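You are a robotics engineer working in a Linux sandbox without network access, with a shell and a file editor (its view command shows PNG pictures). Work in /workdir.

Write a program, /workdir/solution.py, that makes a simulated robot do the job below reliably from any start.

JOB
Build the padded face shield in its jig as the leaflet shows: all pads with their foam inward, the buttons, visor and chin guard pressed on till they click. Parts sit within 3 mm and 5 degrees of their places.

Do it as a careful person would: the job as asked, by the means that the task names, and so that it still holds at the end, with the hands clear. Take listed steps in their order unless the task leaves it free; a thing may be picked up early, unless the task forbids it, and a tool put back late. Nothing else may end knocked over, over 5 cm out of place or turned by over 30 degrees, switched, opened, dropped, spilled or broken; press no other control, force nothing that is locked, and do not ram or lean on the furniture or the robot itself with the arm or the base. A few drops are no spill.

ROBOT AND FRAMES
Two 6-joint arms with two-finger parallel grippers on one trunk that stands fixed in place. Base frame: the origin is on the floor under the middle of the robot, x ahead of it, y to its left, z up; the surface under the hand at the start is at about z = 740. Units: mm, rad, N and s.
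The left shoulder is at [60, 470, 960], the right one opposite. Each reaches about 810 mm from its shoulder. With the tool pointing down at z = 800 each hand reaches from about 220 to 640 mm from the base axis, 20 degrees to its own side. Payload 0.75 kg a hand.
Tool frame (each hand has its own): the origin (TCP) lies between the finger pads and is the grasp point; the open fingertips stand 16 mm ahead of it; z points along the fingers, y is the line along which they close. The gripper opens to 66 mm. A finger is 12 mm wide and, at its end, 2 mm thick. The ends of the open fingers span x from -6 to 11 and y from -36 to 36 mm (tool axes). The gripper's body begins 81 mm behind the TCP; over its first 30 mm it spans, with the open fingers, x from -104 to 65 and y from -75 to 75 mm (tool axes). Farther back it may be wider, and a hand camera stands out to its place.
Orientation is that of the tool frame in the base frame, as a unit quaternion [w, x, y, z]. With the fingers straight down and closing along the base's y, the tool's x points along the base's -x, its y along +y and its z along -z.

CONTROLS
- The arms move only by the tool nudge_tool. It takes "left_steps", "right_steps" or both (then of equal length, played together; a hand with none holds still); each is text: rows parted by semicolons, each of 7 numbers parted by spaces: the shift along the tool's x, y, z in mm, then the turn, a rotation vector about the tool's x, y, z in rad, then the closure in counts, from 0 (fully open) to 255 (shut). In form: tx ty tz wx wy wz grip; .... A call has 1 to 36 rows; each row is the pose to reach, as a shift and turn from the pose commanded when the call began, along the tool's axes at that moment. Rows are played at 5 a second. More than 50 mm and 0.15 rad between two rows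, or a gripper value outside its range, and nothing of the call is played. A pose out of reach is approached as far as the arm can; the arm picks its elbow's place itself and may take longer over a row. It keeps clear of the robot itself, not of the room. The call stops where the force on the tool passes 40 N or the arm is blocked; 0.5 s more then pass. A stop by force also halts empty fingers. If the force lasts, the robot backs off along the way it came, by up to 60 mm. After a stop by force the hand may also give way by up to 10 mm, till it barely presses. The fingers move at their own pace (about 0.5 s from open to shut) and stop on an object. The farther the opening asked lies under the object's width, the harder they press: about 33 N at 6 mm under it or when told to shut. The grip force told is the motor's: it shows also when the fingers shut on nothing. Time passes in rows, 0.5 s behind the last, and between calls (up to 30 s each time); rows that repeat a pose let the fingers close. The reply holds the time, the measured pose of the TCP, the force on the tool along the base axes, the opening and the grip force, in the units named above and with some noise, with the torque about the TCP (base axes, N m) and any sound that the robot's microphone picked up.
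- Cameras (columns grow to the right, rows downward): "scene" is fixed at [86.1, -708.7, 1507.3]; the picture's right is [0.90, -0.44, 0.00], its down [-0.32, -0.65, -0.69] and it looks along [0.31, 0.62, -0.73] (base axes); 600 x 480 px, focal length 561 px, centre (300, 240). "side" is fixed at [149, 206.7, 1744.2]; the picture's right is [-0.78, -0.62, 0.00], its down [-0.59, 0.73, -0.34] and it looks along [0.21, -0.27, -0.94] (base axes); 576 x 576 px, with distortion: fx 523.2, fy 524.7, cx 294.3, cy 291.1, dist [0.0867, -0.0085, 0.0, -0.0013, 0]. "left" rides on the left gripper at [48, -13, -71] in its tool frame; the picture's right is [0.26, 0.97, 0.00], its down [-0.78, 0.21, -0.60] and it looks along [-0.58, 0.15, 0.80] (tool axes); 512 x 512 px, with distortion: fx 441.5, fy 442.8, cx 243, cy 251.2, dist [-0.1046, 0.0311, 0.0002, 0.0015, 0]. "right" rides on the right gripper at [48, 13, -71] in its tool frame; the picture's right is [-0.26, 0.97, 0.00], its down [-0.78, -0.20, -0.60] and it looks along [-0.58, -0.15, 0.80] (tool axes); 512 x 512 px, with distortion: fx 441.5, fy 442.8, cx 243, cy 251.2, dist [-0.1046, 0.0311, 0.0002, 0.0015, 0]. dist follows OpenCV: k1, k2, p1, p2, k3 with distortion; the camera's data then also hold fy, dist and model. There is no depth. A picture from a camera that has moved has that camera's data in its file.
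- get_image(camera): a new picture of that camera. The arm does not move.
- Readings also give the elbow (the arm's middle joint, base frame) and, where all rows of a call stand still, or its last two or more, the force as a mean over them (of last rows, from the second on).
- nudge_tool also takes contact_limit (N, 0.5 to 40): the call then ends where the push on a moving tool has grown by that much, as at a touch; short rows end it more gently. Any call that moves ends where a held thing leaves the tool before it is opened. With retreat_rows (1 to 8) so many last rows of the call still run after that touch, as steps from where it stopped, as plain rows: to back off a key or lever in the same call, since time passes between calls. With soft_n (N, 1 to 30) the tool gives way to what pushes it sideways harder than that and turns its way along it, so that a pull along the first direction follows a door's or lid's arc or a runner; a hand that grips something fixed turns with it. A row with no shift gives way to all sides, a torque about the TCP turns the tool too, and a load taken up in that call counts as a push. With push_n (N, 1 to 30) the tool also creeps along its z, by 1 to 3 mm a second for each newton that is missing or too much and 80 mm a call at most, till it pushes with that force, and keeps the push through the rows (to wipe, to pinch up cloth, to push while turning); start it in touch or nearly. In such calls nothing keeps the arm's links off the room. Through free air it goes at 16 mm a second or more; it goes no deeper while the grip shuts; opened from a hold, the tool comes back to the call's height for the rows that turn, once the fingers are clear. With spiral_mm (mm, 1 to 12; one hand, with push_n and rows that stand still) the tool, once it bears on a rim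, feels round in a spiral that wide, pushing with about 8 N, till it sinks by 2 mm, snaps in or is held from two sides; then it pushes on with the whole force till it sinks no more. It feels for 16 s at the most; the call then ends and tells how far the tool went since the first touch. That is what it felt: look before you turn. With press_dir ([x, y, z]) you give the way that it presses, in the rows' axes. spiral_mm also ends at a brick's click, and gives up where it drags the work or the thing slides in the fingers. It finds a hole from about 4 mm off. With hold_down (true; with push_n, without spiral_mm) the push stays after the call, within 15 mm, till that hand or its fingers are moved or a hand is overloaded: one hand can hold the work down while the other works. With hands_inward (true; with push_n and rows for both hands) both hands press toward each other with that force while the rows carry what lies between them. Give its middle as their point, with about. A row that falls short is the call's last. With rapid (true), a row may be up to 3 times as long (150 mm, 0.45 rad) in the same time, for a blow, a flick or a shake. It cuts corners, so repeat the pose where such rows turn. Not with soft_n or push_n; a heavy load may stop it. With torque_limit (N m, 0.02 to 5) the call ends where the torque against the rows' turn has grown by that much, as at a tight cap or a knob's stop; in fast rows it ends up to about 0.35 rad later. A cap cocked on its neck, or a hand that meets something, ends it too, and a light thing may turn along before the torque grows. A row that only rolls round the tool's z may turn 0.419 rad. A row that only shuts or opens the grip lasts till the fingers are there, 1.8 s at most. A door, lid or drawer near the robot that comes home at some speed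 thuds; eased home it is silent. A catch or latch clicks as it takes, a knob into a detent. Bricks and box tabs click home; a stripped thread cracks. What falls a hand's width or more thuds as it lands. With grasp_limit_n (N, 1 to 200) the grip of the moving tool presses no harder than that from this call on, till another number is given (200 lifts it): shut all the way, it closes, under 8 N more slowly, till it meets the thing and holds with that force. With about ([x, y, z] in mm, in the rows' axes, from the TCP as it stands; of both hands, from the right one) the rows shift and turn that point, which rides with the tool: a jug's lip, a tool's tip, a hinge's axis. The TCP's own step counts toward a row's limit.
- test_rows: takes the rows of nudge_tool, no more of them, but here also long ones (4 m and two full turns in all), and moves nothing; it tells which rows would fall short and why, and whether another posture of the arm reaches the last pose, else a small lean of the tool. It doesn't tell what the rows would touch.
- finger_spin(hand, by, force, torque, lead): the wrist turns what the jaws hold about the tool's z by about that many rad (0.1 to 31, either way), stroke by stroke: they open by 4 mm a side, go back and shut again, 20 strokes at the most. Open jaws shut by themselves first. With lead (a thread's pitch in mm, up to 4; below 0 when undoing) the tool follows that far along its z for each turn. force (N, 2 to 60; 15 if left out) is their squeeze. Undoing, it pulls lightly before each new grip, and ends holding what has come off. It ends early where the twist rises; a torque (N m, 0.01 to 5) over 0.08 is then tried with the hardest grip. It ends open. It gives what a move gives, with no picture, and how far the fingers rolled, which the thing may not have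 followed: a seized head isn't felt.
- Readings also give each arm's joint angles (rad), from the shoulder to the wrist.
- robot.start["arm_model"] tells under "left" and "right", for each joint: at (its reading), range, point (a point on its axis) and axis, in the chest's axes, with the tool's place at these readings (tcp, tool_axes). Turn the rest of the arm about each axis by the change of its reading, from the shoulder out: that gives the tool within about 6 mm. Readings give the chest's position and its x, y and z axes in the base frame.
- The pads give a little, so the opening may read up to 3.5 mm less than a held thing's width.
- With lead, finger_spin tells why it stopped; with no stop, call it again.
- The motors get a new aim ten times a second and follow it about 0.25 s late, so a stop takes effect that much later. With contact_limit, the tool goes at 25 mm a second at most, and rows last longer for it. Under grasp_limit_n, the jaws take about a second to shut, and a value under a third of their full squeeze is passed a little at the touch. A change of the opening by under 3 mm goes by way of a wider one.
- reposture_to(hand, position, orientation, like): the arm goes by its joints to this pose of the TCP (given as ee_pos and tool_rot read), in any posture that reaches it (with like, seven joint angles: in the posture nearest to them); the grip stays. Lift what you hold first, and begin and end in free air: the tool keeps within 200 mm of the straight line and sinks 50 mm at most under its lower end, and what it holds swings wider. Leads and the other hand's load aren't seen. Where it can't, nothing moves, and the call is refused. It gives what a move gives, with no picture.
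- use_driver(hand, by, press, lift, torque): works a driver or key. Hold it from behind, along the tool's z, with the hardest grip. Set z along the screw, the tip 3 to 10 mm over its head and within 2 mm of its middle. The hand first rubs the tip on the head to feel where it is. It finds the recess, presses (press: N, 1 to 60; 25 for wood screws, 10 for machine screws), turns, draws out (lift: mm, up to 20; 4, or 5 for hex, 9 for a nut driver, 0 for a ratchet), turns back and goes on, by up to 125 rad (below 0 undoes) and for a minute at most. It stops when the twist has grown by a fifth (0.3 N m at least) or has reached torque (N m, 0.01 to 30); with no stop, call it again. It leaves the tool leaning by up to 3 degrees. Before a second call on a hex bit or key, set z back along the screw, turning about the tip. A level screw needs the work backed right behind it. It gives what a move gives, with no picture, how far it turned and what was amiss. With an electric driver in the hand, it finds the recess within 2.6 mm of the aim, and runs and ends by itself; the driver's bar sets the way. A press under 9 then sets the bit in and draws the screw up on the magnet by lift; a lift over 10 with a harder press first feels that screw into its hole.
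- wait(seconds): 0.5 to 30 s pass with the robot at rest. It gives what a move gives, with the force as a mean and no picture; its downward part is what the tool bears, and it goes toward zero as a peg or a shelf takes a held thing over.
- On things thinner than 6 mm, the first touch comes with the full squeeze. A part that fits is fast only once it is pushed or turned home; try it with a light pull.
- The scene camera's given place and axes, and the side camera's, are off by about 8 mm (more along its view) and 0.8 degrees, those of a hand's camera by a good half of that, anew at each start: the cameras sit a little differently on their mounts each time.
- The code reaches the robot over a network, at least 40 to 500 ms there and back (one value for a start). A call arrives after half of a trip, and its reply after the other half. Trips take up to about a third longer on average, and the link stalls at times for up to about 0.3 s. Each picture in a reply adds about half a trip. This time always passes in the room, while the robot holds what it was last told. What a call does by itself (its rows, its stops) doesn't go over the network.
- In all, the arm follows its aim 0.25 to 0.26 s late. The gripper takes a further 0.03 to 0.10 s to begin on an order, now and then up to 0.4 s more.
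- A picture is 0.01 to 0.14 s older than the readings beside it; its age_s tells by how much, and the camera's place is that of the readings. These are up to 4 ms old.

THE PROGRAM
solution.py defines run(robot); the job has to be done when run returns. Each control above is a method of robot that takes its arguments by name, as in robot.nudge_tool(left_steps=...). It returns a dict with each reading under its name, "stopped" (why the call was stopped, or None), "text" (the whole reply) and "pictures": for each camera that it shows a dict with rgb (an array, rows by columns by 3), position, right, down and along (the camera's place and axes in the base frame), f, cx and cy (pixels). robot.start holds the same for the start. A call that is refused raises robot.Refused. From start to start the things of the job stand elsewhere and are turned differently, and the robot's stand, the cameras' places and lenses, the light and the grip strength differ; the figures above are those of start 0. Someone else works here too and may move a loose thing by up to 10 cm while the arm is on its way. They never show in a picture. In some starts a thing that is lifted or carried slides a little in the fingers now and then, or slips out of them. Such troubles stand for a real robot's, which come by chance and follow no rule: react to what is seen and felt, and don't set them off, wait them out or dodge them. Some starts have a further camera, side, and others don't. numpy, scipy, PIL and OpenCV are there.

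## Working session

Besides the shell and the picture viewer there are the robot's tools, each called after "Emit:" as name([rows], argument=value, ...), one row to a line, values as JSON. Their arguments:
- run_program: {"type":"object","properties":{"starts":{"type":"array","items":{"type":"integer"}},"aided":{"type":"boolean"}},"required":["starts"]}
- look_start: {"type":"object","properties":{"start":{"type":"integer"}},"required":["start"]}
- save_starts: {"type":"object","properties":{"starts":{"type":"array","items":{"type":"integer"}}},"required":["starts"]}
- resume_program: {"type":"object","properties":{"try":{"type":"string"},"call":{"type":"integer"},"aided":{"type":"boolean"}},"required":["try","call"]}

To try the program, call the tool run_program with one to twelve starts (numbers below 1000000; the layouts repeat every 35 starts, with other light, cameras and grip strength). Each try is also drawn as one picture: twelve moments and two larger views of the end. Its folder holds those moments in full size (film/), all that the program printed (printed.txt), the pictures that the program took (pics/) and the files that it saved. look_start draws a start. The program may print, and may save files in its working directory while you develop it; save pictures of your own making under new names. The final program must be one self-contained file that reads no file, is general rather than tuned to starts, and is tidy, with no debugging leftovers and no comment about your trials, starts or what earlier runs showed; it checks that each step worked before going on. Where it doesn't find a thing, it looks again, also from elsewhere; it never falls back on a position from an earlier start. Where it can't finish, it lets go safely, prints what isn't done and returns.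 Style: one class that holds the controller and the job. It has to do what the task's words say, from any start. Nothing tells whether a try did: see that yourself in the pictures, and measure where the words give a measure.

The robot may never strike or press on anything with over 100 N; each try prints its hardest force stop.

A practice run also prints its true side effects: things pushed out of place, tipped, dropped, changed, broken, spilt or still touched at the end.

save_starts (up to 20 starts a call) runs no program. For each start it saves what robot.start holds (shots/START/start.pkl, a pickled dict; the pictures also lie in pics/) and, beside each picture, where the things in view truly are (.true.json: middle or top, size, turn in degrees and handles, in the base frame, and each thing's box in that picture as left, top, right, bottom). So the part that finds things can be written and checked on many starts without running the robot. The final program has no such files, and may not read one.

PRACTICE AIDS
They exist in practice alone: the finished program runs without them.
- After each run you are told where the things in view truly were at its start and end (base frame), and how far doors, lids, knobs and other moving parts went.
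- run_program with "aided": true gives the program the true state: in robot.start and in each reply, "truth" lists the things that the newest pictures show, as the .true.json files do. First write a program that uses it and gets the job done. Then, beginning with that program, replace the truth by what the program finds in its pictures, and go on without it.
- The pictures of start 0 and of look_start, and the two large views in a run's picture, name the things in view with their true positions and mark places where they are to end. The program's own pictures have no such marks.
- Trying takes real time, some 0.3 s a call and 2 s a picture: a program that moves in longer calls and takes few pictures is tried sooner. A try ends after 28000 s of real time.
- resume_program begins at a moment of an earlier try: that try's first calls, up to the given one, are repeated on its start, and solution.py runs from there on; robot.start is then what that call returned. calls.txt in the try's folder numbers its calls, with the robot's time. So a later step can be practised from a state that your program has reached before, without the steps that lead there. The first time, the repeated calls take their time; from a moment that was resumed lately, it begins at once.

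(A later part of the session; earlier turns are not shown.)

```bash
cd /workdir; cat src/d_arm.py src/e_vision.py
```

```text
# ---------------------------------------------------------------- the arms

UPPER_ARM, FOREARM, HAND = np.array([60.0, 0.0, 300.0]), 300.0, 200.0
FULL_REACH = 601.0                # of the wrist from the shoulder
FINGERTIPS = shift(3, 0, 13)      # where the fingers bear on a part, in the tool frame
CLOSURES = ((0, 10, 19, 35, 50, 66), (255, 220, 180, 120, 60, 0))   # opening against counts
OPEN, SHUT = 66.0, 0.0
SHELF = (183.0, 833.0)            # x and z of the front edge of the robot's body
STIFFNESS = np.array([200, 330, 300, 30, 45, 15]) * 1000.0          # N mm per rad

# What the filter holds for an arm, and how far each entry may be off.
OFFSETS, SAG, BASE, FLANGE, DRIFT, MOUNT = (slice(a, b) for a, b in itertools.pairwise(
    (0, 6, 9, 15, 21, 27, 33)))
DRIFT_SPREAD = np.repeat((0.7, 0.004), 3)
ARM_SPREAD = np.r_[[0.04] * 6, [0.012] * 3, np.repeat((3, 0.006, 1.5, 0.01), 3), DRIFT_SPREAD,
                   np.repeat((4.5, 0.006), 3)]


def shoulder(side):
    """Side is -1 for the left arm and 1 for the right."""
    return np.array([60.0, -470.0 * side, 960.0])


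def forward(side, joints):
    """The poses of the forearm (at the wrist) and of the tool."""
    waist, lift, elbow, roll, pitch, spin = np.moveaxis(joints, -1, 0)
    forearm = (pose(shoulder(side)) @ turn(2, side * waist) @ turn(1, lift) @ pose(UPPER_ARM)
               @ turn(1, elbow) @ shift(0, 0, FOREARM))
    wrist = turn(2, side * roll) @ turn(1, pitch) @ turn(2, side * spin)
    return forearm, forearm @ wrist @ shift(0, 0, HAND)


def wrist_from_shoulder(side, tools):
    return tools[..., :3, 3] - HAND * tools[..., :3, 2] - shoulder(side)


def backward(side, tools):
    """The joints for tool poses; one out of reach is approached as far as it can be."""
    wrist = wrist_from_shoulder(side, tools)
    far, upper = np.clip(norm(wrist), 60, FULL_REACH), norm(UPPER_ARM)
    crook = np.arctan2(UPPER_ARM[0], UPPER_ARM[2])
    waist = np.arctan2(wrist[..., 1], wrist[..., 0])
    lift = (np.arctan2(norm(wrist[..., :2]), wrist[..., 2]) - crook
            - np.arccos((upper ** 2 + far ** 2 - FOREARM ** 2) / (2 * upper * far)))
    elbow = crook + np.arccos((far ** 2 - upper ** 2 - FOREARM ** 2) / (2 * upper * FOREARM))
    rest = inverse(turn(2, waist) @ turn(1, lift + elbow)) @ tools
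    return np.stack([side * waist, lift, elbow, side * np.arctan2(rest[..., 1, 2], rest[..., 0, 2]),
                     tilt(rest), side * np.arctan2(rest[..., 2, 1], -rest[..., 2, 0])], -1)


def levers(joints):
    """How hard the arm's own weight turns each joint."""
    lift, elbow, pitch = joints[..., 1], joints[..., 2], joints[..., 4]
    hand = np.sin(lift + elbow + pitch)
    fore = np.sin(lift + elbow) + 0.4 * hand
    return np.stack([np.sin(lift + 0.2) + 0.7 * fore, fore, hand], -1) @ np.eye(6)[[1, 2, 4]]


def joint_errors(errors, joints):
    """How far the true joints lie from their readings: offsets, and sag under the arm's weight."""
    return errors[..., OFFSETS] + errors[..., SAG] @ np.eye(6)[[1, 2, 4]] * levers(joints)


def droop(joints):
    """How far each joint would rest from its aim if it had no friction."""
    hanging = np.sin(joints[1] + joints[2]) * np.sin(joints[3]) * np.sin(joints[4])
    return np.array([0, 2 + 14 * levers(joints)[1], 8, -10 * hanging, 0, 0]) / 1000


def stiction(joints):
    """How far short of that friction lets each joint stop."""
    return np.array([2.8, 3.3 + 9.8 * abs(levers(joints)[1]), 7, 2, 3.4, 2]) / 1000


def aim_for(joints, change):
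    """The aim that turns the joints by this much, against their friction and the arm's weight."""
    band = stiction(joints + change)
    share = np.interp(abs(change) / band, (0, 0.016, 0.075, 0.2, 0.6, 2), (0, 0.48, 0.68, 0.8, 0.92, 1))
    return joints + change + np.sign(change) * share * band - droop(joints + change)


def give(side, joints, force):
    """How far beyond their places the joints must aim for the fingertips to exert this force."""
    tips = (forward(side, joints + 1e-4 * np.eye(7, 6, -1))[1] @ FINGERTIPS)[:, :3, 3]
    return (tips[1:] - tips[0]) / 1e-4 @ force / STIFFNESS


def strain(side, tools, joints):
    """How awkward each posture is; infinite where the arm should not go."""
    far = norm(wrist_from_shoulder(side, tools))
    waist, lift, elbow, roll, pitch, spin = np.moveaxis(joints, -1, 0)
    allowed = ((far < 598) & (abs(waist) < 1.9) & (lift > -1.5) & (lift < 1.17) & (elbow < 2.7)
               & (abs(roll) < 1.6) & (pitch > 0.3) & (pitch < 2.1) & (abs(spin) < 2.92))
    cost = ((np.maximum(far - 560, 0) / 32) ** 2 + (np.maximum(0.8 - pitch, 0) / 0.4) ** 2
            + (roll / 1.5) ** 2 + (np.maximum(abs(spin) - 2.6, 0) / 0.3) ** 2)
    return np.where(allowed, cost, np.inf)


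def finger_pieces(opening, margin=0.0):
    """The two fingers, each a wedge."""
    sections = ((16, (-1.85 - margin, 8.15 + margin), (0, 1.6 + margin / 2)),
                (-60, (-28.1 - margin, 23.6 + margin), (7, 33.85 + margin)))
    return mirrored([np.array([(x, opening / 2 + y, z) for z, xs, ys in sections
                               for x in xs for y in ys])])


@functools.lru_cache(maxsize=None)
def fingers_solid(opening):
    return solid(1.5, finger=finger_pieces(opening))


@functools.lru_cache(maxsize=None)
def finger_shapes(opening):
    return [convex(piece) for piece in finger_pieces(opening, 1.5)]


HAND_SHAPES = [convex(block(*corners)) for corners in (
    ((-104, -35, -111), (65, 35, -81)), ((-35, -75, -111), (40, 75, -62)),
    ((38, -28, -81), (60, 28, -62)), ((-60, -50, -230), (45, 50, -111)))]
FOREARM_SHAPE = convex(block((-35, -45, -FOREARM), (35, 45, 20)))
HAND_CLOUD = np.vstack([hull_edges(shape.corners, 20)[:, 0]
                        for shape in HAND_SHAPES + finger_shapes(OPEN)])
HAND_SOLID = solid(50, finger=[shape.corners for shape in HAND_SHAPES])
FOREARM_SOLID = solid(50, finger=[FOREARM_SHAPE.corners])
FOREARM_CLOUD = hull_edges(FOREARM_SHAPE.corners, 25)[:, 0]


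# ---------------------------------------------------------------- fitting models to pictures

def tones(rgb):
    """Two colour ratios and the brightness, as logarithms: light and shade change them little."""
    red, green, blue = np.moveaxis(np.log(rgb + 12), -1, 0)
    return np.stack([red - green, blue - green, 0.3 * green], -1)


def tone_steps():
    """The step in tone where one paint shows against another; none where such edges mislead."""
    steps = TONES[:, None] - TONES
    steps[:, FINGER] = steps[WHITE, [BLACK, WOOD]] = steps[GLASS] = 0
    steps[GLASS, [WOOD, BOARD]] = (-0.11, 0.08, -0.08)
    return steps


TONES = tones(np.array(list(COLOURS.values()), float))
TONE_STEPS = tone_steps()
BLOOM = 0.3                       # pixels by which a whole outline may look too wide or too narrow


def read_view(picture):
    rgb = picture["rgb"].astype("f4")
    return Record(rgb=rgb, tones=tones(cv2.GaussianBlur(rgb, (0, 0), 1.2)),
                  size=np.array(rgb.shape[1::-1]), centre=np.array([picture["cx"], picture["cy"]]),
                  focal=np.array([picture["f"], picture.get("fy", picture["f"])]),
                  lens=np.array(picture.get("dist", [0] * 5), float))


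def pixels(view, xy):
    """Where rays (x, y, 1) of the camera fall in its picture."""
    x, y = xy[..., 0], xy[..., 1]
    k1, k2, p1, p2, k3 = view.lens
    square = np.minimum(x * x + y * y, 1.5)
    gain = 1 + square * (k1 + square * (k2 + square * k3))
    return view.centre + view.focal * np.stack(
        [x * gain + 2 * p1 * x * y + p2 * (square + 2 * x * x),
         y * gain + 2 * p2 * x * y + p1 * (square + 2 * y * y)], -1)


def project(view, points, border=4):
    """The rays to points of the camera's frame, and which of them lie in the picture."""
    xy = points[..., :2] / np.maximum(points[..., 2:], 1)
    spots = pixels(view, xy)
    return xy, (points[..., 2] > 15) & ((spots > border) & (spots < view.size - 1 - border)).all(-1)


def rays(xy):
    return np.concatenate([xy, np.ones(xy.shape[:-1] + (1,))], -1)


def sample(image, spots):
    return cv2.remap(image, spots.astype("f4"), None, cv2.INTER_LINEAR,
                     borderMode=cv2.BORDER_REPLICATE)


def outline(view, body, place, others):
    """Points where the body should show against another paint.

    With each come its outward normal in the picture, the step in tone that is expected there, and
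    how many pixels it moves along the normal for each entry of a small twist of the body.
    """
    facing = np.einsum("nik,nk->ni", body.faces, body.points - inverse(place)[:3, 3])
    index = np.flatnonzero(facing[:, 0] * facing[:, 1] < 0)
    points = carry(place, body.points[index])
    xy, inside = project(view, points)
    index, points, xy = index[inside], points[inside], xy[inside]
    planes = np.cross(points, body.ways[index] @ place[:3, :3].T)
    planes *= np.sign(dot(planes, body.faces[index].sum(1) @ place[:3, :3].T))[:, None]
    normals, far, own = unit(planes[:, :2]), points[:, 2], body.edge_paints[index]
    beside = np.vstack([xy + normals * step / view.focal[0] for step in (2, -1, 0.3)])
    depth, paint, owner = (a.reshape(3, -1) for a in cast([(body, place)] + others, rays(beside)))
    steps = TONE_STEPS[own, paint[0]]
    glass = own == GLASS
    grazing = (abs(depth[1] - far) * view.focal[0] / far > 3.5) & ~glass
    keep = (((depth[0] > far - 1.5) | (owner[0] == 0)) & (paint[1] == own) & (owner[1] == 0) & ~grazing
            & (paint[2] == paint[0]) & (depth[2] > far - 3) & (norm(steps) > 0.12))
    pull = np.c_[normals, -dot(normals, xy)] * (view.focal[0] / far[:, None]) @ place[:3, :3]
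    slopes = np.c_[pull, np.cross(body.points[index], pull)]
    return Record(xy=xy[keep], normals=normals[keep], slopes=slopes[keep],
                  steps=steps[keep], faint=(glass & (paint[0] != WOOD))[keep])


def likeness(steps, expected):
    """How much of the expected step in tone there is in each step; little in a far greater one."""
    size = norm(expected)
    return np.minimum(dot(steps, expected) / size ** 2, 3.2 - norm(steps) / size)


def slide(view, line, reach):
    """The shift in the picture, up to the reach, at which the outline fits best."""
    some = slice(None, None, max(1, len(line.xy) // 200))
    spots, normals = pixels(view, line.xy[some]), line.normals[some]
    span = 2.0 * np.arange(-(reach // 2), reach // 2 + 1)
    shifts = grid(span, span).reshape(-1, 2)
    inner, outer = (sample(view.tones, (spots + side * normals)[:, None] + shifts)
                    for side in (-2.5, 2.5))
    score = np.clip(likeness(inner - outer, line.steps[some, None]), -0.3, 0.8).mean(0)
    return shifts[np.argmax(score * (1 - 0.15 * (norm(shifts) / reach) ** 2))]


def find_edges(view, line, reach):
    """How many pixels outside each point of the outline the edge lies, and whether there is one."""
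    span = np.arange(-reach - 3, reach + 3.01, 0.5)
    across = line.xy[:, None] + line.normals[:, None] * span[:, None] / view.focal[0]
    profiles = sample(view.rgb, pixels(view, across))
    level = tones(profiles)
    drops, span = likeness(level[:, 4:-8] - level[:, 8:-4], line.steps[:, None]), span[6:-6]
    best = np.argmax(np.minimum(drops, 1.2) * (1 - 0.4 * (span / (reach + 1)) ** 2), 1)
    rows = np.arange(len(best))
    window = profiles[rows[:, None], best[:, None] + np.arange(13)]
    inner, outer = window[:, :3].mean(1), window[:, -3:].mean(1)
    shading = (9 * np.eye(3) + 0.09 * inner[:, :, None] * inner[:, None]
               + 0.003 * outer[:, :, None] * outer[:, None])
    weights = np.linalg.solve(shading, (outer - inner)[..., None])[..., 0]
    contrast = dot(weights, outer - inner) + 1e-9
    blend = dot(window[:, 2:-2] - inner[:, None], weights[:, None]) / contrast[:, None]
    offsets = span[best] + 0.5 * (0.5 - np.clip(blend, -0.1, 1.1)).sum(1)
    alike = np.minimum(drops[rows, best], likeness(tones(inner) - tones(outer), line.steps))
    return offsets, (alike > 0.2) & (contrast > 30)


def fit(view, body, expected, spread, others, found=np.zeros(6)):
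    """Fits a body to the picture's edges, from its expected pose and that pose's covariance.

    Gives the twist found, what the edges tell about it, and the share of the outline that was seen;
    None where too little of the body is in view.
    """
    line = outline(view, body, expected @ twist(found), others)
    if len(line.xy) < 12:
        return None
    trust = np.linalg.inv(spread + np.diag(np.repeat((1e-4, 1e-8), 3)))
    doubt = np.sqrt(np.percentile(dot(line.slopes @ spread, line.slopes), 90))
    reaches = [r for r in (16, 10, 6) if r < 4 * doubt] + [4, 3, 2]
    if doubt > 2.5:
        moved = line.normals @ slide(view, line, min(3.5 * doubt, 80))
        found = found + np.linalg.solve(9 * trust + line.slopes.T @ line.slopes, line.slopes.T @ moved)
    for reach in reaches:
        if found.any():
            line = outline(view, body, expected @ twist(found), others)
        if len(line.xy) < 12:
            return None
        offsets, seen = find_edges(view, line, reach)
        misfit = offsets
        for width in (reach / 2, reach / 3, max(reach / 5, 0.6)):
            weights = seen / (1 + (misfit / width) ** 2) / max(0.7, reach / 4) ** 2
            common = weights / (weights.sum() + BLOOM ** -2)
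            weighted = weights[:, None] * (line.slopes - common @ line.slopes)
            told = weighted.T @ line.slopes
            change = np.linalg.solve(told + trust, weighted.T @ offsets - trust @ found)
            misfit = offsets - line.slopes @ change
            misfit -= common @ misfit
        found = untwist(twist(found) @ twist(change))
    close, surprise = seen & (abs(misfit) < 1.2), found @ trust @ found
    share = close.sum() / max(12, (close | ~line.faint).sum())
    return Record(twist=found, told=told, pull=(told + trust) @ found, share=share,
                  count=close.sum(), surprise=surprise, line=line,
                  good=bool(share > 0.55 and close.sum() >= 12 and surprise < 40))


def best_fit(view, body, expected, spread, others, tries):
    """The best of several fits, each but the first begun at a pose drawn from the covariance."""
    starts = np.random.default_rng(0).multivariate_normal(np.zeros(6), spread, tries, method="eigh")
    starts[0] = 0
    fits = filter(None, (fit(view, body, expected, spread, others, start) for start in starts))
    return max(fits, key=lambda found: found.count * found.share ** 2, default=None)
```

```bash
cd /workdir; cat src/g_class.py
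```

```text
# ---------------------------------------------------------------- the controller and the job

ON_TABLE = (0.15, 0.002)          # how far a resting part may be off in height and in tilt
MODEL_ERROR = np.diag(np.repeat((0.12, 0.0012), 3) ** 2)
JOLT = np.array([0.5, 0.1, 0.5, 0.005, 0.03, 0.005])  # how far a part may shift in the fingers
SLIDE = np.array([4, 0.5, 4, 0.03, 0.2, 0.03])        # and how far it may slide there
SUBSETS = np.array(list(itertools.product((False, True), repeat=6)))
RELEASE = 8.0                     # by which the fingers open to let go
APPROACH = np.array([0, 35, 70])[:, None, None]     # heights at which a grip is checked
PLATE_GRID = np.linspace(-120, 120, 13), np.linspace(-120, 120, 13), [0]
UPWARD = shift(0, 0, 1) - np.eye(4)


def raised(place, height):
    return place + np.multiply.outer(height, UPWARD)


def planar(distance, angle):
    """The spread of a resting part that may be off by this distance and angle."""
    return np.array([distance, distance, ON_TABLE[0], ON_TABLE[1], ON_TABLE[1], angle])


def sideways_doubt(keys, spread):
    """How far a part's keys may be off across its own z, as a standard deviation."""
    slopes = np.array([adjoint(pose(-np.array(key)))[:2] for key in keys])
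    return np.sqrt(np.linalg.eigvalsh(slopes @ spread @ slopes.transpose(0, 2, 1)).max())


def read_tool(reply, hand):
    axes = Rotation.from_quat(np.roll(reply[f"{hand}_tool_rot"], -1)).as_matrix()
    return pose(reply[f"{hand}_ee_pos"], axes)


def read_eye(picture):
    u, _, v = np.linalg.svd(np.transpose([picture[axis] for axis in ("right", "down", "along")]))
    return pose(picture["position"], u @ v)


class ShieldBuilder:
    """Finds the parts, and fits them one after the other as the leaflet shows."""

    def __init__(self, robot):
        self.robot, self.kinds = robot, part_kinds()
        self.state, self.spread = np.zeros(0), np.zeros((0, 0))
        self.things, self.clutter = [], np.zeros((0, 3))
        self.arms = [self.new_arm("left", -1), self.new_arm("right", 1)]

    # ------------------------------------------------------------ what is known

    def new_slot(self, spread):
        """Makes room in the filter for entries with these standard deviations."""
        slot = slice(len(self.state), len(self.state) + len(spread))
        self.state = np.pad(self.state, (0, len(spread)))
        self.spread = np.pad(self.spread, (0, len(spread)))
        self.spread[slot, slot] = np.diag(np.square(spread))
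        return slot

    def new_arm(self, name, side):
        start = self.robot.start
        tool = read_tool(start, name)
        joints = backward(side, tool)
        return Record(name=name, side=side, slot=self.new_slot(ARM_SPREAD), joints=joints,
                      camera=inverse(tool) @ read_eye(start["pictures"][name]),
                      view=read_view(start["pictures"][name]), aim=joints - droop(joints),
                      aim_known=False, opening=OPEN, gap=start[f"{name}_finger_gap"], load=None,
                      force=np.zeros(3), stations=[])

    def new_thing(self, name, place, spread):
        thing = Record(slot=self.new_slot(spread), name=name, kind=self.kinds[name], place=place,
                       solid=self.kinds[name].solid, holder=None, base=None, fitted=False)
        self.things.append(thing)
        return thing

    def named(self, name):
        return [thing for thing in self.things if thing.name == name]

    def links(self, arm, joints=None, state=None):
        """The true poses of the forearm and of the tool at these joint readings."""
        joints = arm.joints if joints is None else joints
        errors = (self.state if state is None else state)[..., arm.slot]
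        forearm, tool = forward(arm.side, joints + joint_errors(errors, joints))
        base = pose(shoulder(arm.side)) @ twist(errors[..., BASE]) @ pose(-shoulder(arm.side))
        return base @ forearm, base @ tool @ twist(errors[..., FLANGE] + errors[..., DRIFT])

    def tool(self, arm, joints=None, state=None):
        return self.links(arm, joints, state)[1]

    def eye(self, arm, joints=None, state=None):
        errors = (self.state if state is None else state)[..., arm.slot]
        return self.tool(arm, joints, state) @ arm.camera @ twist(errors[..., MOUNT])

    def postures(self, arm, tools):
        """The joint readings that put the tool truly at these poses, and their strain."""
        errors = self.state[arm.slot]
        base = pose(shoulder(arm.side)) @ twist(errors[BASE]) @ pose(-shoulder(arm.side))
        bare = inverse(base) @ tools @ inverse(twist(errors[FLANGE] + errors[DRIFT]))
        true = backward(arm.side, bare)
        joints = true - joint_errors(errors, true - joint_errors(errors, true))
        return joints, strain(arm.side, bare, true)

    def where(self, thing, state=None):
        own = thing.place @ twist((self.state if state is None else state)[..., thing.slot])
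        if thing.holder:
            return self.tool(thing.holder, state=state) @ own
        return self.where(thing.base, state) @ own if thing.base else own

    def anchor(self, thing, place, holder=None, base=None):
        """Forgets what was known of a thing's pose, and puts it in a hand, on a base or by itself."""
        thing.place, thing.holder, thing.base = place, holder, base
        self.state[thing.slot] = self.spread[thing.slot] = self.spread[:, thing.slot] = 0
        for arm in self.arms:
            if arm is holder or arm.load is thing:
                arm.load = thing if arm is holder else None

    def loosen(self, thing, spread, about=np.eye(4)):
        """Allows for a move of the thing, along and about the axes of a pose in its own frame."""
        moves = adjoint(about) * spread
        self.spread[thing.slot, thing.slot] += moves @ moves.T

    def linearised(self, function):
        """A pose that is a function of the filter's state, and its twist for each entry of that."""
        nudge, size = 1e-5, len(self.state)
        poses = function(self.state + nudge * np.eye(size + 1, size, -1))
        return poses[0], untwist(inverse(poses[0]) @ poses[1:]).T / nudge

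    def note_tool(self, arm, tool):
        """Takes in a reading of the tool's pose. What was learnt of its drift fades as it moves."""
        joints = backward(arm.side, tool)
        kept = np.exp(-norm(joints - arm.joints) / 0.5)
        drift = np.arange(len(self.state))[arm.slot][DRIFT]
        self.state[drift] *= kept
        self.spread[drift] *= kept
        self.spread[:, drift] *= kept
        self.spread[drift, drift] += (1 - kept ** 2) * DRIFT_SPREAD ** 2
        arm.joints = joints

    def note(self, reply):
        for arm in self.arms:
            self.note_tool(arm, read_tool(reply, arm.name))
            arm.gap = reply[f"{arm.name}_finger_gap"]
            arm.force = np.array(reply[f"{arm.name}_contact_force"])
        return reply

    # ------------------------------------------------------------ looking

    def bodies(self, arm, without=None, joints=None):
        """All that this hand's camera may see, as solids with their poses in its frame."""
        other = self.other(arm)
        forearm, tool = self.links(other)
        bodies = [(fingers_solid(round(arm.gap * 2) / 2), self.tool(arm, joints)),
                  (fingers_solid(round(other.gap * 2) / 2), tool), (HAND_SOLID, tool),
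                  (FOREARM_SOLID, forearm)]
        bodies += [(thing.solid, self.where(thing)) for thing in self.things if thing is not without]
        to_eye = inverse(self.eye(arm, joints))
        return [(body, to_eye @ place) for body, place in bodies]

    def measure(self, arm, body, world_pose, others, tries=1):
        """Fits a body whose pose is a function of the filter's state, and learns from a good fit."""
        seen, slopes = self.linearised(lambda state: inverse(self.eye(arm, state=state))
                                       @ world_pose(state))
        shared = self.spread @ slopes.T
        found = best_fit(arm.view, body, seen, slopes @ shared, others, tries)
        if found and found.good:
            soften = np.linalg.inv(np.eye(6) + found.told @ MODEL_ERROR)
            told, pull = soften @ found.told, soften @ found.pull
            gain = shared @ np.linalg.inv(np.eye(6) + told @ slopes @ shared)
            self.state += gain @ pull
            self.spread -= gain @ told @ shared.T
            self.spread = (self.spread + self.spread.T) / 2
        return found

    def track(self, arm, thing, tries=1):
        """Whether the hand's newest picture shows the thing; None if it cannot tell."""
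        found = self.measure(arm, thing.solid, lambda state: self.where(thing, state),
                             self.bodies(arm, without=thing), tries)
        return found and found.good

    def snap(self, arm):
        picture = self.robot.get_image(camera=arm.name)["pictures"][arm.name]
        self.note_tool(arm, read_eye(picture) @ inverse(arm.camera))
        arm.view = read_view(picture)

    def look(self, arm, *wanted):
        """Takes a picture, and tracks these things and the landmarks in it. Tells which were seen."""
        self.snap(arm)
        seen = [self.track(arm, thing) for thing in wanted]
        for thing in self.things:
            if thing not in wanted and not thing.holder and (thing.kind.landmark or not thing.base):
                self.track(arm, thing)
        return seen

    def find_mount(self, arm):
        """Learns from the open fingers how the camera sits on the hand."""
        found = self.measure(arm, fingers_solid(OPEN), lambda state: self.tool(arm, state=state), [])
        return found and found.good

    def viewpoints(self, arm, target, distances, slants):
        """Clear postures in which the camera looks at a point, and how awkward each is."""
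        way, slant, roll, far = grid(np.arange(12) * np.pi / 6, slants, np.arange(12) * np.pi / 6,
                                     distances).reshape(-1, 4).T
        tools = (pose(target) @ turn(2, way) @ turn(1, np.pi - slant) @ turn(2, roll)
                 @ shift(0, 0, -far) @ inverse(arm.camera @ turn(0, 0.1)))
        joints, costs = self.postures(arm, tools)
        joints, costs = joints[costs < 3], costs[costs < 3]
        clear = self.path_room(arm, joints, self.obstacles(arm)) > 24 if len(joints) else []
        return joints[clear], costs[clear]

    def relation(self, thing, base):
        """A part's pose on a base, and its covariance."""
        relative, slopes = self.linearised(lambda state: inverse(self.where(base, state))
                                           @ self.where(thing, state))
        return relative, slopes @ self.spread @ slopes.T

    def watch(self, arm, thing, base):
        """Takes the camera to where it tells most about how a part lies over its base."""
        relative, spread = self.relation(thing, base)
        known = np.linalg.inv(spread + MODEL_ERROR)

        def doubt_after(joints):
            spread = 0
            for body, to_part in ((thing, np.eye(6)), (base, adjoint(inverse(relative)))):
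                place = inverse(self.eye(arm, joints)) @ self.where(body)
                slopes = outline(arm.view, body.solid, place, self.bodies(arm, body, joints)).slopes
                told = slopes.T @ slopes * (len(slopes) > 20) + np.diag(np.repeat((1e-3, 9), 3))
                spread += to_part @ (np.linalg.inv(told) + MODEL_ERROR) @ to_part.T
            return sideways_doubt(thing.kind.keys, np.linalg.inv(known + np.linalg.inv(spread)))

        target = carry(self.where(thing), thing.kind.keys).mean(0)
        size = norm(thing.solid.hull.corners).max()
        joints, costs = self.viewpoints(arm, target, 150 + size * np.array([0.2, 0.7]), (0.4, 0.75, 1.1))
        costs[norm(self.eye(arm, joints)[:, :3, 3] - self.eye(arm)[:3, 3]) < 60] += 30
        some = np.argsort(costs)[::len(costs) // 30 + 1]
        best = sorted(some, key=lambda i: doubt_after(joints[i]) * (20 + costs[i]))[:4]
        return any(self.travel(arm, self.tool(arm, joints[i])) for i in best)

    # ------------------------------------------------------------ moving

    def play(self, arm, aims, pace=1.0):
        """Leads the arm's aim through these joint angles. Gives the last reply."""
        path = [arm.aim]
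        for aim in aims:
            tools = forward(arm.side, np.linspace(path[-1], aim, 21))[1]
            steps = 20 * untwist(inverse(tools[:-1]) @ tools[1:])
            rows = max(norm(steps[:, :3]).max() / 44, norm(steps[:, 3:]).max() / 0.13) / pace
            path += list(np.linspace(path[-1], aim, int(rows) + 2)[1:])
        closure = round(np.interp(arm.opening, *CLOSURES))
        for first in range(0, len(path) - 1, 18):
            tools = forward(arm.side, np.array(path[first:first + 19]))[1]
            rows = ";".join(" ".join(f"{value:.5f}" for value in row) + f" {closure}"
                            for row in untwist(inverse(tools[0]) @ tools[1:]))
            reply = self.note(self.robot.nudge_tool(**{f"{arm.name}_steps": rows}))
            arm.aim = path[first:first + 19][-1]
            if reply["stopped"] or "out of reach" in reply["text"]:
                arm.aim, arm.aim_known = arm.joints, False
                break
        return reply

    def reset_aim(self, arm):
        """Gives the arm an absolute pose, so that its aim is known again. Needs free air."""
        tool = forward(arm.side, arm.aim)[1]
        self.note(self.robot.reposture_to(
            hand=arm.name, position=tool[:3, 3].tolist(), like=np.insert(arm.aim, 2, 0).tolist(),
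            orientation=np.roll(Rotation.from_matrix(tool[:3, :3]).as_quat(), 1).tolist()))
        arm.aim_known = True

    def fingers(self, arm, opening):
        arm.opening = opening
        return self.play(arm, [arm.aim] * 3)

    def step(self, arm, change, push=0.0):
        """Turns the joints by this much, and pushes down with this force."""
        aim = aim_for(arm.joints, change) + give(arm.side, arm.joints, (0, 0, -push))
        return self.play(arm, [aim], pace=0.4)

    def correction(self, arm, goal, keys):
        """The turns of the joints that bring the keys (points of the tool) nearest to the goal.

        A joint that is moved lands a little off, so only those are moved that are worth it.
        Gives the turns, and the size of the error that there is now.
        """
        joints = self.postures(arm, goal)[0]
        tools = self.tool(arm, np.vstack([joints + 1e-4 * np.eye(6), arm.joints]))
        errors = (carry(tools, keys) - carry(goal, keys)) * (1, 1, 0.25) / np.sqrt(len(keys))
        errors = np.c_[errors.reshape(7, -1), 20 * untwist(inverse(goal) @ tools)[:, 3:]]
        slopes, off = errors[:6].T / 1e-4, arm.joints - joints
        changes = -(np.linalg.pinv(slopes * SUBSETS[:, None], 1e-6) @ (slopes @ off)) * SUBSETS
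        scatter = SUBSETS * (0.0005 + 0.12 * stiction(joints)) * norm(slopes.T)
        costs = (norm((off + changes) @ slopes.T) ** 2 + norm(scatter) ** 2
                 + (10 * norm(changes + off * SUBSETS)) ** 2)
        return changes[np.argmin(costs)], norm(errors[6])

    def settle(self, arm, goal, keys, tolerance=0.45, rounds=8):
        """Brings the tool to the goal in free air. Gives the error that is left."""
        for done in range(rounds + 1):
            change, error = self.correction(arm, goal, keys)
            if error < tolerance or not change.any() or done == rounds:
                return error
            self.step(arm, change * (0.8 if error < 1.5 else 1))

    # ------------------------------------------------------------ keeping clear

    def other(self, arm):
        return self.arms[arm is self.arms[0]]

    def obstacles(self, arm, without=None, arms=True):
        """Points on everything that this arm must not touch."""
        forearm, tool = self.links(self.other(arm))
        clouds = [carry(self.where(thing), thing.solid.cloud) for thing in self.things
                  if thing.holder is not arm and thing is not without]
        if arms:
            clouds += [carry(tool, HAND_CLOUD), carry(forearm, FOREARM_CLOUD)]
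        return np.vstack([self.clutter, *clouds])

    def room(self, arm, joints, opening, cloud):
        """For each posture, the free room round the fingers and round the rest of the arm."""
        forearm, tool = self.links(arm, joints)
        fingers = [distance_to(shape, tool, cloud) for shape in finger_shapes(round(opening))]
        as_read = carry(forward(arm.side, joints)[1], HAND_CLOUD)[..., ::2]
        bulk = [distance_to(FOREARM_SHAPE, forearm, cloud), (as_read - SHELF).max(2).min(1) + 6]
        for shape in HAND_SHAPES:
            bulk += [distance_to(shape, tool, cloud),
                     carry(tool, shape.corners)[..., 2].min(1) - TABLE - PLATE / 2]
        return np.min(fingers, 0), np.min(bulk, 0)

    def path_room(self, arm, joints, cloud):
        """The free room round the arm and its load at each posture."""
        tool = self.tool(arm, joints)
        rooms = [*self.room(arm, joints, arm.gap, cloud), carry(tool, [(3, 0, 16)])[:, 0, 2] - TABLE]
        if arm.load:
            places = tool @ inverse(self.tool(arm)) @ self.where(arm.load)
            hull = arm.load.solid.hull
            rooms += [distance_to(hull, places, cloud),
                      carry(places, hull.corners)[..., 2].min(1) - TABLE]
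        return np.min(rooms, 0)

    def travel(self, arm, goal):
        """Takes the tool to a pose, rising on the way as far as is needed to stay clear."""
        cloud, here, end = self.obstacles(arm), self.tool(arm), self.postures(arm, goal)[0]
        wanted = min(20, *self.path_room(arm, np.array([arm.joints, end]), cloud) - 1)
        lowest, routes = min(here[2, 3], goal[2, 3]), []
        for level in lowest + np.array([0, 30, 60, 100, 150, 200, 260, 330]):
            tops = [raised(p, max(level - p[2, 3], 0)) for p in (here, goal)]
            stops = [arm.joints, *self.postures(arm, np.array(tops))[0], end]
            path = np.vstack([np.linspace(a, b, int(abs(b - a).max() / 0.04) + 2)
                              for a, b in itertools.pairwise(stops)])
            routes.append((self.path_room(arm, path, cloud).min(), stops))
            if routes[-1][0] >= wanted:
                break
        room, stops = max(routes, key=lambda route: route[0])
        if room < min(wanted, 4):
            return False
        aims = [aim_for(a, b - a) for a, b in itertools.pairwise(stops) if abs(b - a).max() > 0.003]
        if aims:
            self.play(arm, aims, pace=0.7 if arm.load else 1.0)
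        return True
```

```bash
cd /workdir; cat src/h_plan.py src/h_survey.py src/i_hand.py; cat tools/dev.py tools/x4.py tools/x10.py tools/env2.py
```

```text
    # ------------------------------------------------------------ choosing hand and grip

    def grip_costs(self, arm, thing, place, taking):
        """How awkward it is to take or leave a part at this place, with each of its grips.

        Gives the costs, infinite for what cannot be done, and the tool's poses in the part's frame.
        """
        grips = thing.kind.grips
        cloud = self.obstacles(arm, without=thing, arms=False)
        cloud = np.vstack([cloud, carry(place, thing.solid.cloud)])
        openings = grips.opening if taking else grips.width + RELEASE
        joints, costs = self.postures(arm, raised(place @ grips.tools, APPROACH))
        costs = costs.max(0)
        for opening in np.unique(openings):
            some = np.isfinite(costs) & (openings == opening)
            if some.any():
                rooms = self.room(arm, joints[:, some].reshape(-1, 6), opening, cloud)
                fingers, bulk = (room.reshape(len(APPROACH), -1).min(0) for room in rooms)
                costs[some] += np.where((fingers > 0.5) & (bulk > 6),
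                                        2 / (fingers + 1e-9) + (12 / (bulk + 1e-9)) ** 2, np.inf)
        return costs.min(0) + grips.cost / 2, grips.tools[costs.argmin(0), np.arange(len(openings))]

    def plan(self, thing, start, end):
        """The best way to carry a part from one pose to another in one grip."""
        plans = []
        for arm in self.arms:
            taking, held = self.grip_costs(arm, thing, start, True)
            leaving, left = self.grip_costs(arm, thing, end, False)
            best = np.argmin(taking + leaving)
            plans.append(Record(cost=(taking + leaving)[best], arm=arm, held=held[best],
                                width=thing.kind.grips.width[best],
                                opening=thing.kind.grips.opening[best],
                                spin=left[best] @ inverse(held[best])))
        return min(plans, key=lambda plan: plan.cost)

    def free_places(self, thing):
        """Poses on the bare table where a part may be set down."""
        middle = thing.solid.hull.corners.mean(0) * (1, 1, 0)
        places = flat(*self.bare.T[..., None], TABLE, np.arange(12) * np.pi / 6).reshape(-1, 4, 4)
        places = places @ pose(-middle)
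        outline = thinned(thing.solid.cloud * (1, 1, 0), 15)
        taken = np.vstack([self.obstacles(self.arms[0], without=thing, arms=False),
                           carry(self.where(self.jig), grid(*PLATE_GRID).reshape(-1, 3))])
        points = carry(places, outline)[..., :2]
        free = cKDTree(taken[:, :2]).query(points, distance_upper_bound=25)[0].min(1) > 24
        return places[free & (cKDTree(self.bare).query(points)[0].max(1) < 25)]

    def stopover(self, thing, end):
        """The best place to set a part down and take it anew on its way, and what that costs."""
        start, places, grips = self.where(thing), self.free_places(thing), thing.kind.grips
        totals = 0.002 * (norm(places[:, :3, 3] - start[:3, 3]) + norm(places[:, :3, 3] - end[:3, 3]))
        for place, taking in ((start, True), (end, False)):
            legs = []
            for arm in self.arms:
                costs = self.grip_costs(arm, thing, place, taking)[0]
                some = np.argsort(costs)[:10]
                tools = places[:, None, None] @ grips.tools[::2, some]
                legs.append((self.postures(arm, tools)[1] + costs[some] + grips.cost[some] / 2).min((1, 2)))
            totals = totals + np.min(legs, 0)
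        options = [(self.plan(thing, start, place).cost + self.plan(thing, place, end).cost, place)
                   for place in places[np.argsort(totals)[:40:8]]]
        return min(options, key=lambda option: option[0], default=(np.inf, None))

    # ------------------------------------------------------------ finding things

    def overlook(self, arm, target, distance):
        """Takes the camera over a point of the table, to a place where it has not been lately."""
        joints, costs = self.viewpoints(arm, (*target, TABLE), distance * np.array([1, 1.15]),
                                        (0.1, 0.35, 0.6))
        eyes = self.eye(arm, joints)
        costs = costs + 6 * (np.pi - tilt(eyes)) ** 2 + 0.2 * norm(joints - arm.joints)
        for eye in arm.stations[-8:]:
            costs += 3 * np.exp(-(norm(eyes[:, :3, 3] - eye) / 120) ** 2)
        arm.opening = OPEN
        if not any(self.travel(arm, self.tool(arm, joints[i])) for i in np.argsort(costs)[:4]):
            return False
        arm.stations.append(self.eye(arm)[:3, 3])
        return True

    # ------------------------------------------------------------ taking and putting

    def go(self, arm, goal):
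        if not self.travel(arm, goal):
            raise RuntimeError(f"the {arm.name} arm has no free way")

    def park(self, arm):
        arm.opening = OPEN
        self.go(arm, flat(300, -450 * arm.side, 1050) @ turn(1, np.pi))

    def rise(self, arm, height):
        self.step(arm, self.postures(arm, raised(self.tool(arm), height))[0] - arm.joints)

    def pick(self, thing, plan):
        arm, held = plan.arm, plan.held
        self.park(self.other(arm))
        arm.opening = plan.opening
        self.go(arm, raised(self.where(thing) @ held, 40))
        self.loosen(thing, planar(1, 0.02))
        self.look(arm, thing)
        for height in (20, 8, 0):
            self.settle(arm, raised(self.where(thing) @ held, height), FINGERTIPS[None, :3, 3],
                        tolerance=1.0, rounds=3 if height else 2)
        self.look(arm, thing)
        off = untwist(inverse(held) @ inverse(self.where(thing)) @ self.tool(arm))
        self.fingers(arm, SHUT)
        self.say("off", off[:3], np.degrees(off[3:]), "gap", arm.gap)
        self.anchor(thing, inverse(held @ twist(off * (1, 0, 1, 0, 1, 0))), holder=arm)
        self.loosen(thing, (0.7, 0.7, 0.7, 0.02, 0.04, 0.02), held @ FINGERTIPS)
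        self.rise(arm, 30)
        self.look(arm, thing)

    def hold(self, thing):
        """The tool's pose in the frame of the part that it holds."""
        return inverse(self.where(thing)) @ self.tool(thing.holder)

    def carrying(self, thing, place):
        """The goal and the keys for the tool that bring the part in its fingers to a place."""
        hold = self.hold(thing)
        return place @ hold, carry(inverse(hold), thing.kind.keys)

    def set_down(self, arm, thing, place):
        self.go(arm, self.carrying(thing, raised(place, 25))[0])
        self.look(arm, thing)
        for height in (12, 4, 0, -1):
            self.settle(arm, *self.carrying(thing, raised(place, height)), 0.3, 1)
        now = self.where(thing)
        self.fingers(arm, arm.gap + RELEASE + 2)
        self.anchor(thing, flat(*now[:2, 3], TABLE, heading(now)))
        self.loosen(thing, planar(2, 0.04))
        self.rise(arm, 35)
        self.look(arm, thing)

    def over(self, seat, height):
        return raised(self.where(seat.on) @ seat.place @ seat.spin, height)

    def offsets(self, thing, seat):
        """How far the part's keys lie from their places."""
        keys = thing.kind.keys
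        return carry(inverse(self.over(seat, 0)) @ self.where(thing), keys) - keys

    def height(self, thing, seat):
        return self.offsets(thing, seat)[:, 2].mean()

    def lower(self, arm, thing, seat, floor, most):
        """Lowers the part to this height over its seat. Where it sticks, it pushes harder and harder.

        Ends at a snap, or where the most force does not help. Tells whether it heard a snap.
        """
        push = 0
        while push <= most and self.height(thing, seat) > floor:
            before = self.height(thing, seat)
            goal = self.over(seat, max(before - 3.5, floor - 1.5))
            reply = self.step(arm, self.correction(arm, *self.carrying(thing, goal))[0], push)
            self.status("push %d" % push, thing, seat)
            if "snap" in reply["text"]:
                return True
            sunk = before - self.height(thing, seat)
            push = 0 if sunk > 2.5 else push + 3 * (sunk < 1)
        return False

    def see_load(self, arm, thing, *others):
        """Looks at a held part, and searches the picture for it if it has slid in the fingers."""
        seen = self.look(arm, *others, thing)
        if seen[-1] is False:
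            self.loosen(thing, SLIDE, self.hold(thing) @ FINGERTIPS)
            seen[-1] = self.track(arm, thing, tries=16)
        return all(seen)

    def line_up(self, arm, thing, seat, watched):
        """Holds the part over its seat, and looks till it is known well enough how it lies there."""
        watcher, hover = self.other(arm), seat.gates[0] + 18
        self.go(arm, self.carrying(thing, self.over(seat, hover + seat.extra))[0])
        self.loosen(thing, JOLT, self.hold(thing) @ FINGERTIPS)
        self.loosen(seat.on, planar(0.5, 0.005) / 2)
        sure = self.see_load(arm, thing, seat.on) and not watched
        for _ in range(4):
            self.status("hover", thing, seat)
            off = self.offsets(thing, seat) - (0, 0, hover)
            if abs(off).max() > 6:
                self.go(arm, self.carrying(thing, self.over(seat, hover))[0])
            elif sure and sideways_doubt(thing.kind.keys, self.relation(thing, seat.on)[1]) < seat.doubt:
                return
            sure = self.watch(watcher, thing, seat.on) and self.see_load(watcher, thing, seat.on)

    def put(self, arm, thing, seat):
        watcher, entry = self.other(arm), seat.gates[0]
        for attempt in range(5):
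            self.line_up(arm, thing, seat, attempt > 0)
            for gate in seat.gates:
                self.settle(arm, *self.carrying(thing, self.over(seat, gate + 3)), 0.8, 3)
                self.look(arm, thing, seat.on)
                self.settle(arm, *self.carrying(thing, self.over(seat, gate + 2)))
                self.status("gate", thing, seat)
                floor = max(gate - 4, 0.8)
                snapped = self.lower(arm, thing, seat, floor, 3)
                if self.height(thing, seat) > floor + 1:
                    break
            else:
                break
            self.look(watcher, seat.on, thing)
            self.status("stuck", thing, seat)
            self.settle(arm, *self.carrying(thing, self.over(seat, entry + 8)), 1.0, 2)
        if not snapped:
            snapped = self.lower(arm, thing, seat, -4 if seat.snap else -1, seat.snap or 3)
        self.look(arm, thing, seat.on)
        self.status("pressed", thing, seat)
        self.step(arm, np.zeros(6), 1.5)
        now = inverse(self.where(seat.on)) @ self.where(thing)
        self.fingers(arm, arm.gap + RELEASE + 2)
        self.anchor(thing, now, base=seat.on)
        self.loosen(thing, (1, 1, 2, 0.02, 0.02, 0.02))
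        self.rise(arm, 35)
        self.look(arm, seat.on, thing)
        self.status("end", thing, seat)
        self.look(watcher, seat.on, thing)
        self.status("end watched", thing, seat)
import pickle,time
np.set_printoptions(linewidth=220,suppress=True,precision=2)
NAMES={'shield frame':('frame',90,(-14.45,0)),'back strap':('strap',90,(16,0)),'strap button':('button',0,(0,0)),'wide pad':('wide pad',180,(0,-5)),'temple pad':('temple pad',180,(0,-5)),'shield visor':('visor',90,(31.7,0)),'chin guard':('chin guard',90,(11.5,0))}
def from_truth(t):
    n,a,(x,y)=NAMES[t['name']]; c=t['centre']
    return n,flat(c[0],c[1],c[2]-t['size'][2]/2,np.radians(t['yaw']+a))@shift(x,y,0)
def show(P): 
    return '(%.1f %.1f %.1f | %.1f %.1f yaw %.1f)'%(*P[:3,3],*np.degrees([np.arcsin(P[2,1]),-np.arcsin(P[2,0]),heading(P)]))
LAST=[0,0]; fit0=fit
def fit(view,body,expected,spread,others,*a):
    LAST[:]=expected,spread; return fit0(view,body,expected,spread,others,*a)
class Tap:
    """robot wrapper that logs"""
    def __init__(s,r): s.r=r; s.start=r.start; s.Refused=r.Refused; s.log=[]; s.n=0; s.truth={}
    def __getattr__(s,k):
        f=getattr(s.r,k)
        def g(**kw):
            o=f(**kw); s.n+=1; s.last=o
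            s.log.append((k,kw,{a:b for a,b in o.items() if a!='pictures'}))
            extra=[l for l in o['text'].split('\n') if not l.startswith(('left','right','time_s','chest'))]
            if k!='get_image' and (o['stopped'] or extra): print('   #%d'%s.n,k,o['stopped'],extra)
            return o
        return g
class Dev(ShieldBuilder):
    verbose=1
    def __init__(s,robot):
        s.steps=[]; s.np=0; s.marks=[]; s.pics=[]; s.fits=[]; tap=Tap(robot)
        if len(robot.start.get('pictures',{}))<3:
            rows=';'.join(['0 0 -30 0 0 0 %d'%150]+['0 0 -60 0 0 0 0']*3)
            st=dict(robot.nudge_tool(left_steps=rows,right_steps=rows)); st=dict(robot.wait(seconds=1)); st['pictures']={}; T={}
            for h in ('left','right','scene'):
                r=robot.get_image(camera=h); st['pictures'][h]=r['pictures'][h]; T.update({(t['name'],tuple(t['centre'])):t for t in r.get('truth',[])})
            st['truth']=list(T.values()); tap.start=st; s.np=3; s.pics=[None]*3
        super().__init__(tap)
    def seed(s,jig):
        s.jig=s.new_thing('jig',jig,planar(4,0.01)); s.seats=leaflet_steps()
        for t in s.robot.start['truth']:
            if t['name'] in NAMES:
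                n,P=from_truth(t); s.new_thing(n,P,planar(2,0.03))
        for seat in s.seats:
            seat.done=False
            if not s.named(seat.base): continue
            seat.on=s.named(seat.base)[0]
            for t in s.named(seat.name):
                if norm(t.place[:3,3]-(s.where(seat.on)@seat.place)[:3,3])<12 and not t.base:
                    s.anchor(t,seat.place,base=seat.on); s.loosen(t,planar(0.7,0.01)); t.fitted=seat.done=True
        for t in s.things:
            if not t.base: t.place[2,3]=TABLE
        print('seeded',[(t.name,t.fitted) for t in s.things])
    def say(s,*a): print('   ',*a)
    def status(s,tag,thing,seat):
        rel,sl=s.linearised(lambda st:inverse(s.where(seat.on,st))@s.where(thing,st)); sd=np.sqrt(np.diag(sl@s.spread@sl.T))
        a=thing.holder
        print('      %-8s #%d'%(tag,s.robot.n),show(inverse(s.over(seat,0))@s.where(thing)),'sd',sd[:3].round(1),np.degrees(sd[3:]).round(1),'doubt %.2f'%sideways_doubt(thing.kind.keys,sl@s.spread@sl.T),*(('F',a.force,'gap',a.gap) if a else ()))
    def snap(s,arm):
        s.flush(); super().snap(arm); s.np+=1
        s.cur=arm.view; s.marks=[]; s.curname='o%03d_%s'%(s.np,arm.name[0])
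        s.pics.append(dict(hand=arm.name,joints=[a.joints for a in s.arms],gaps=[a.gap for a in s.arms],n=s.robot.n))
        if s.verbose: print(' pic',s.curname,'#%d'%s.robot.n,show(s.tool(arm)),'gap',arm.gap)
    cur=None
    def flush(s):
        if s.cur is None: return
        im=cv2.resize((255*(s.cur.rgb/255)**0.75).astype(np.uint8)[...,::-1],None,fx=2,fy=2,interpolation=cv2.INTER_CUBIC)
        for f in s.marks:
            for u in pixels(s.cur,f.line.xy): cv2.circle(im,tuple(((u+0.5)*2-0.5).round().astype(int).tolist()),1,(255,0,255) if f.good else (255,255,0),-1)
        cv2.imwrite(s.curname+'.jpg',im[::-1,::-1],[cv2.IMWRITE_JPEG_QUALITY,88]); s.cur=None
    def measure(s,arm,body,wp,others,*a,**kw):
        nm=lambda body:next((k for k,v in s.kinds.items() if v.solid is body),None) or ('hand' if body is HAND_SOLID else 'forearm' if body is FOREARM_SOLID else ('fingers',round(2*min(abs(body.pieces[0][:,1])),1)))
        f=super().measure(arm,body,wp,others,*a,**kw); name=nm(body)
        if f:
            s.fits.append(dict(pic=s.np,name=name,expected=LAST[0],spread=LAST[1],others=[(nm(b),p) for b,p in others],after=inverse(s.eye(arm))@wp(s.state),eye=s.eye(arm),twist=f.twist,good=f.good,share=f.share,count=f.count,surprise=f.surprise))
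            s.marks.append(f)
            if s.verbose: print('    ',name,'ok ' if f.good else 'BAD','share %.2f n %d surprise %.1f'%(f.share,f.count,f.surprise),f.twist[:3].round(1),np.degrees(f.twist[3:]).round(1))
        return f
    def step(s,arm,change,push=0.0):
        q=arm.joints; a0=arm.aim; o=super().step(arm,change,push)
        s.steps.append((arm.name,q,change,arm.aim,arm.joints,push,a0,s.robot.n))
        return o
    def settle(s,arm,goal,keys,*a,**kw):
        n=s.robot.n; e=super().settle(arm,goal,keys,*a,**kw)
        if s.verbose: print('   settle %d calls, left %.2f'%(s.robot.n-n,e),(carry(s.tool(arm),keys)-carry(goal,keys)).mean(0))
        return e
    def save(s):
        s.flush(); pickle.dump(dict(log=s.robot.log,steps=s.steps,pics=s.pics,fits=s.fits,state=s.state),open('log.pkl','wb'))
    def view_pose(s,arm,target,dist,yaw,pitch):
        T=turn(2,yaw)@turn(1,np.pi+pitch); C=T@arm.camera
        T[:3,3]=np.array(target)-C[:3,3]-C[:3,2]*dist; return T
ONLY=('frame','visor','chin guard')
def run(robot):
    b=Dev(robot); b.verbose=1
    b.bare=grid(np.arange(235,600,25.),np.arange(-400,400,25.)).reshape(-1,2)
    try:
        L,R=b.arms
        for a in b.arms:
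            b.find_mount(a); b.reset_aim(a)
        b.seed(flat(462,30,TABLE)); jig=b.jig
        b.verbose=0
        for A in (R,L):
            b.park(b.other(A))
            for d,yaw,p in ((300,0.6*A.side,0),(220,1.4*A.side,0),(260,0.8*A.side,-0.3)):
                T=b.view_pose(A,(440,30-20*A.side,748),d,yaw,p)
                if b.postures(A,T)[1]<9: b.go(A,T); b.look(A,jig)
        b.verbose=1
        for seat in b.seats:
            if seat.done or ONLY and seat.name not in ONLY: continue
            seat.on=b.named(seat.base)[0]
            end=b.where(seat.on)@seat.place
            plans=[(b.plan(t,b.where(t),end),t) for t in b.named(seat.name) if not t.fitted]
            plan,t=min(plans,key=lambda p:p[0].cost)
            print('=====',seat.name,plan.arm.name,'cost',plan.cost,'call',b.robot.n)
            if not np.isfinite(plan.cost):
                c,place=b.stopover(t,end); print('stopover',c,show(place))
                plan=b.plan(t,b.where(t),place); b.pick(t,plan); b.set_down(plan.arm,t,place@plan.spin)
                plan=b.plan(t,b.where(t),end)
            seat.spin=plan.spin
            b.pick(t,plan); b.put(plan.arm,t,seat); t.fitted=True
            if not plan.arm.aim_known: b.reset_aim(plan.arm)
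    finally: b.save()
def run(robot):
    b=Dev(robot); b.verbose=0
    try:
        L,R=b.arms
        for a in b.arms:
            b.find_mount(a); b.reset_aim(a)
        b.clutter=grid(np.arange(210,900,25.),np.arange(-690,520,25.),[905]).reshape(-1,3)
        b.park(L)
        for A,ts in ((R,[(450,0),(450,0),(330,-200),(620,-200),(330,-470),(620,-470)]),(L,[(450,0),(450,0),(330,280),(620,280)])):
            b.park(b.other(A))
            for t in ts:
                if b.overlook(A,t,380): b.snap(A); b.cur=None
                else: print('no view',t)
        b.park(L); b.robot.get_image(camera='scene')
    finally: b.save()
import sys,glob,pickle,time; sys.path.insert(0,'/workdir/tools')
_src=''.join(open(_f).read() for _f in sorted(glob.glob('/workdir/src/[a-y]*.py'))+['/workdir/tools/dev.py']); open('/tmp/all.py','w').write(_src); exec(compile(_src,'/tmp/all.py','exec'))
from mont import mont
def load(run,st=''): return pickle.load(open(sorted(glob.glob(f'/workdir/runs/{run:03d}_*{st}'))[0]+'/log.pkl','rb'))
def jac(side,q):
    T=forward(side,q+1e-5*np.eye(7,6,-1))[1]; d=untwist(inverse(T[0])@T[1:])/1e-5; R=T[0,:3,:3]
    return np.c_[d[:,:3]@R.T/1000,d[:,3:]@R.T]
def plot(series,title='',w=500,h=380,line=False):
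    """series: list of (x,y[,colour list])"""
    im=np.full((h,w,3),255,np.uint8); X=np.concatenate([s[0] for s in series]); Y=np.concatenate([s[1] for s in series])
    def ticks(a,b):
        st=10**np.floor(np.log10((b-a)/4+1e-12)); st*=[1,2,2,5,5,5,5,10,10,10][int((b-a)/4/st)-1]; return np.arange(np.ceil(a/st),b/st)*st
    x0,x1,y0,y1=X.min(),X.max()+1e-9,Y.min(),Y.max()+1e-9
    P=lambda x,y:(int(40+(x-x0)/(x1-x0)*(w-50)),int(h-20-(y-y0)/(y1-y0)*(h-40)))
    for t in ticks(x0,x1): cv2.line(im,P(t,y0),P(t,y1),(220,220,220)); cv2.putText(im,'%g'%round(t,6),(P(t,y0)[0]-8,h-5),0,0.4,(0,0,0))
    for t in ticks(y0,y1): cv2.line(im,P(x0,t),P(x1,t),(220,220,220)); cv2.putText(im,'%g'%round(t,6),(0,P(x0,t)[1]+4),0,0.4,(0,0,0))
    C=[(200,0,0),(0,0,220),(0,150,0),(0,0,0),(200,0,200),(0,160,200)]
    for k,s in enumerate(series):
        pts=[P(x,y) for x,y in zip(s[0],s[1])]
        for i,p in enumerate(pts):
            c=C[k%6] if len(s)<3 else cv2.applyColorMap(np.uint8([[255*(s[2][i]-min(s[2]))/(max(s[2])-min(s[2])+1e-9)]]),cv2.COLORMAP_JET)[0,0].tolist()
            cv2.circle(im,p,2,c,-1)
            if line and i: cv2.line(im,pts[i-1],p,c)
    cv2.putText(im,title,(45,14),0,0.5,(0,0,0)); return im
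def sheet(ims,cols,out='/workdir/v/a.png'):
    ims=list(ims)
    while len(ims)%cols: ims.append(ims[0]*0)
    cv2.imwrite(out,np.vstack([np.hstack(ims[i:i+cols]) for i in range(0,len(ims),cols)]))
import json
from PIL import Image
KINDS=part_kinds()
def body_of(n): return {'hand':HAND_SOLID,'forearm':FOREARM_SOLID}.get(n) or (KINDS[n].solid if isinstance(n,str) else fingers_solid(n[1]))
def rundir(run,st=''): return sorted(glob.glob(f'/workdir/runs/{run:03d}_*{st}'))[0]
@functools.lru_cache(maxsize=400)
def view_at(d,k):
    f=sorted((f for f in glob.glob(d+'/pics/*.png') if '/000_' not in f),key=lambda f:int(f.split('/')[-1].split('_')[0]))[k]
    p=json.load(open(f[:-3]+'json')); p['rgb']=np.array(Image.open(f).convert('RGB')); return read_view(p)
def fits(run,st=''):
    L=load(run,st); d=rundir(run,st)
    for f in L['fits']:
        if f['pic']==0: continue
        p=L['pics'][f['pic']-1]; yield f,view_at(d,f['pic']-1-len(L['pics'])),body_of(f['name']),[(body_of(n),P) for n,P in f['others']]
def draw_fit(view,body,place,others,k=2):
    line=outline(view,body,place,others); off,seen=find_edges(view,line,2)
    im=cv2.resize(view.rgb.astype(np.uint8)[...,::-1],None,fx=k,fy=k,interpolation=cv2.INTER_CUBIC)
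    for u,o,s in zip(pixels(view,line.xy),off,seen):
        cv2.circle(im,tuple(((u+0.5)*k-0.5).round().astype(int).tolist()),1,(0,0,255) if not s else (0,200,0) if abs(o)<1.2 else (255,0,255),-1)
    return im[::-1,::-1]
```

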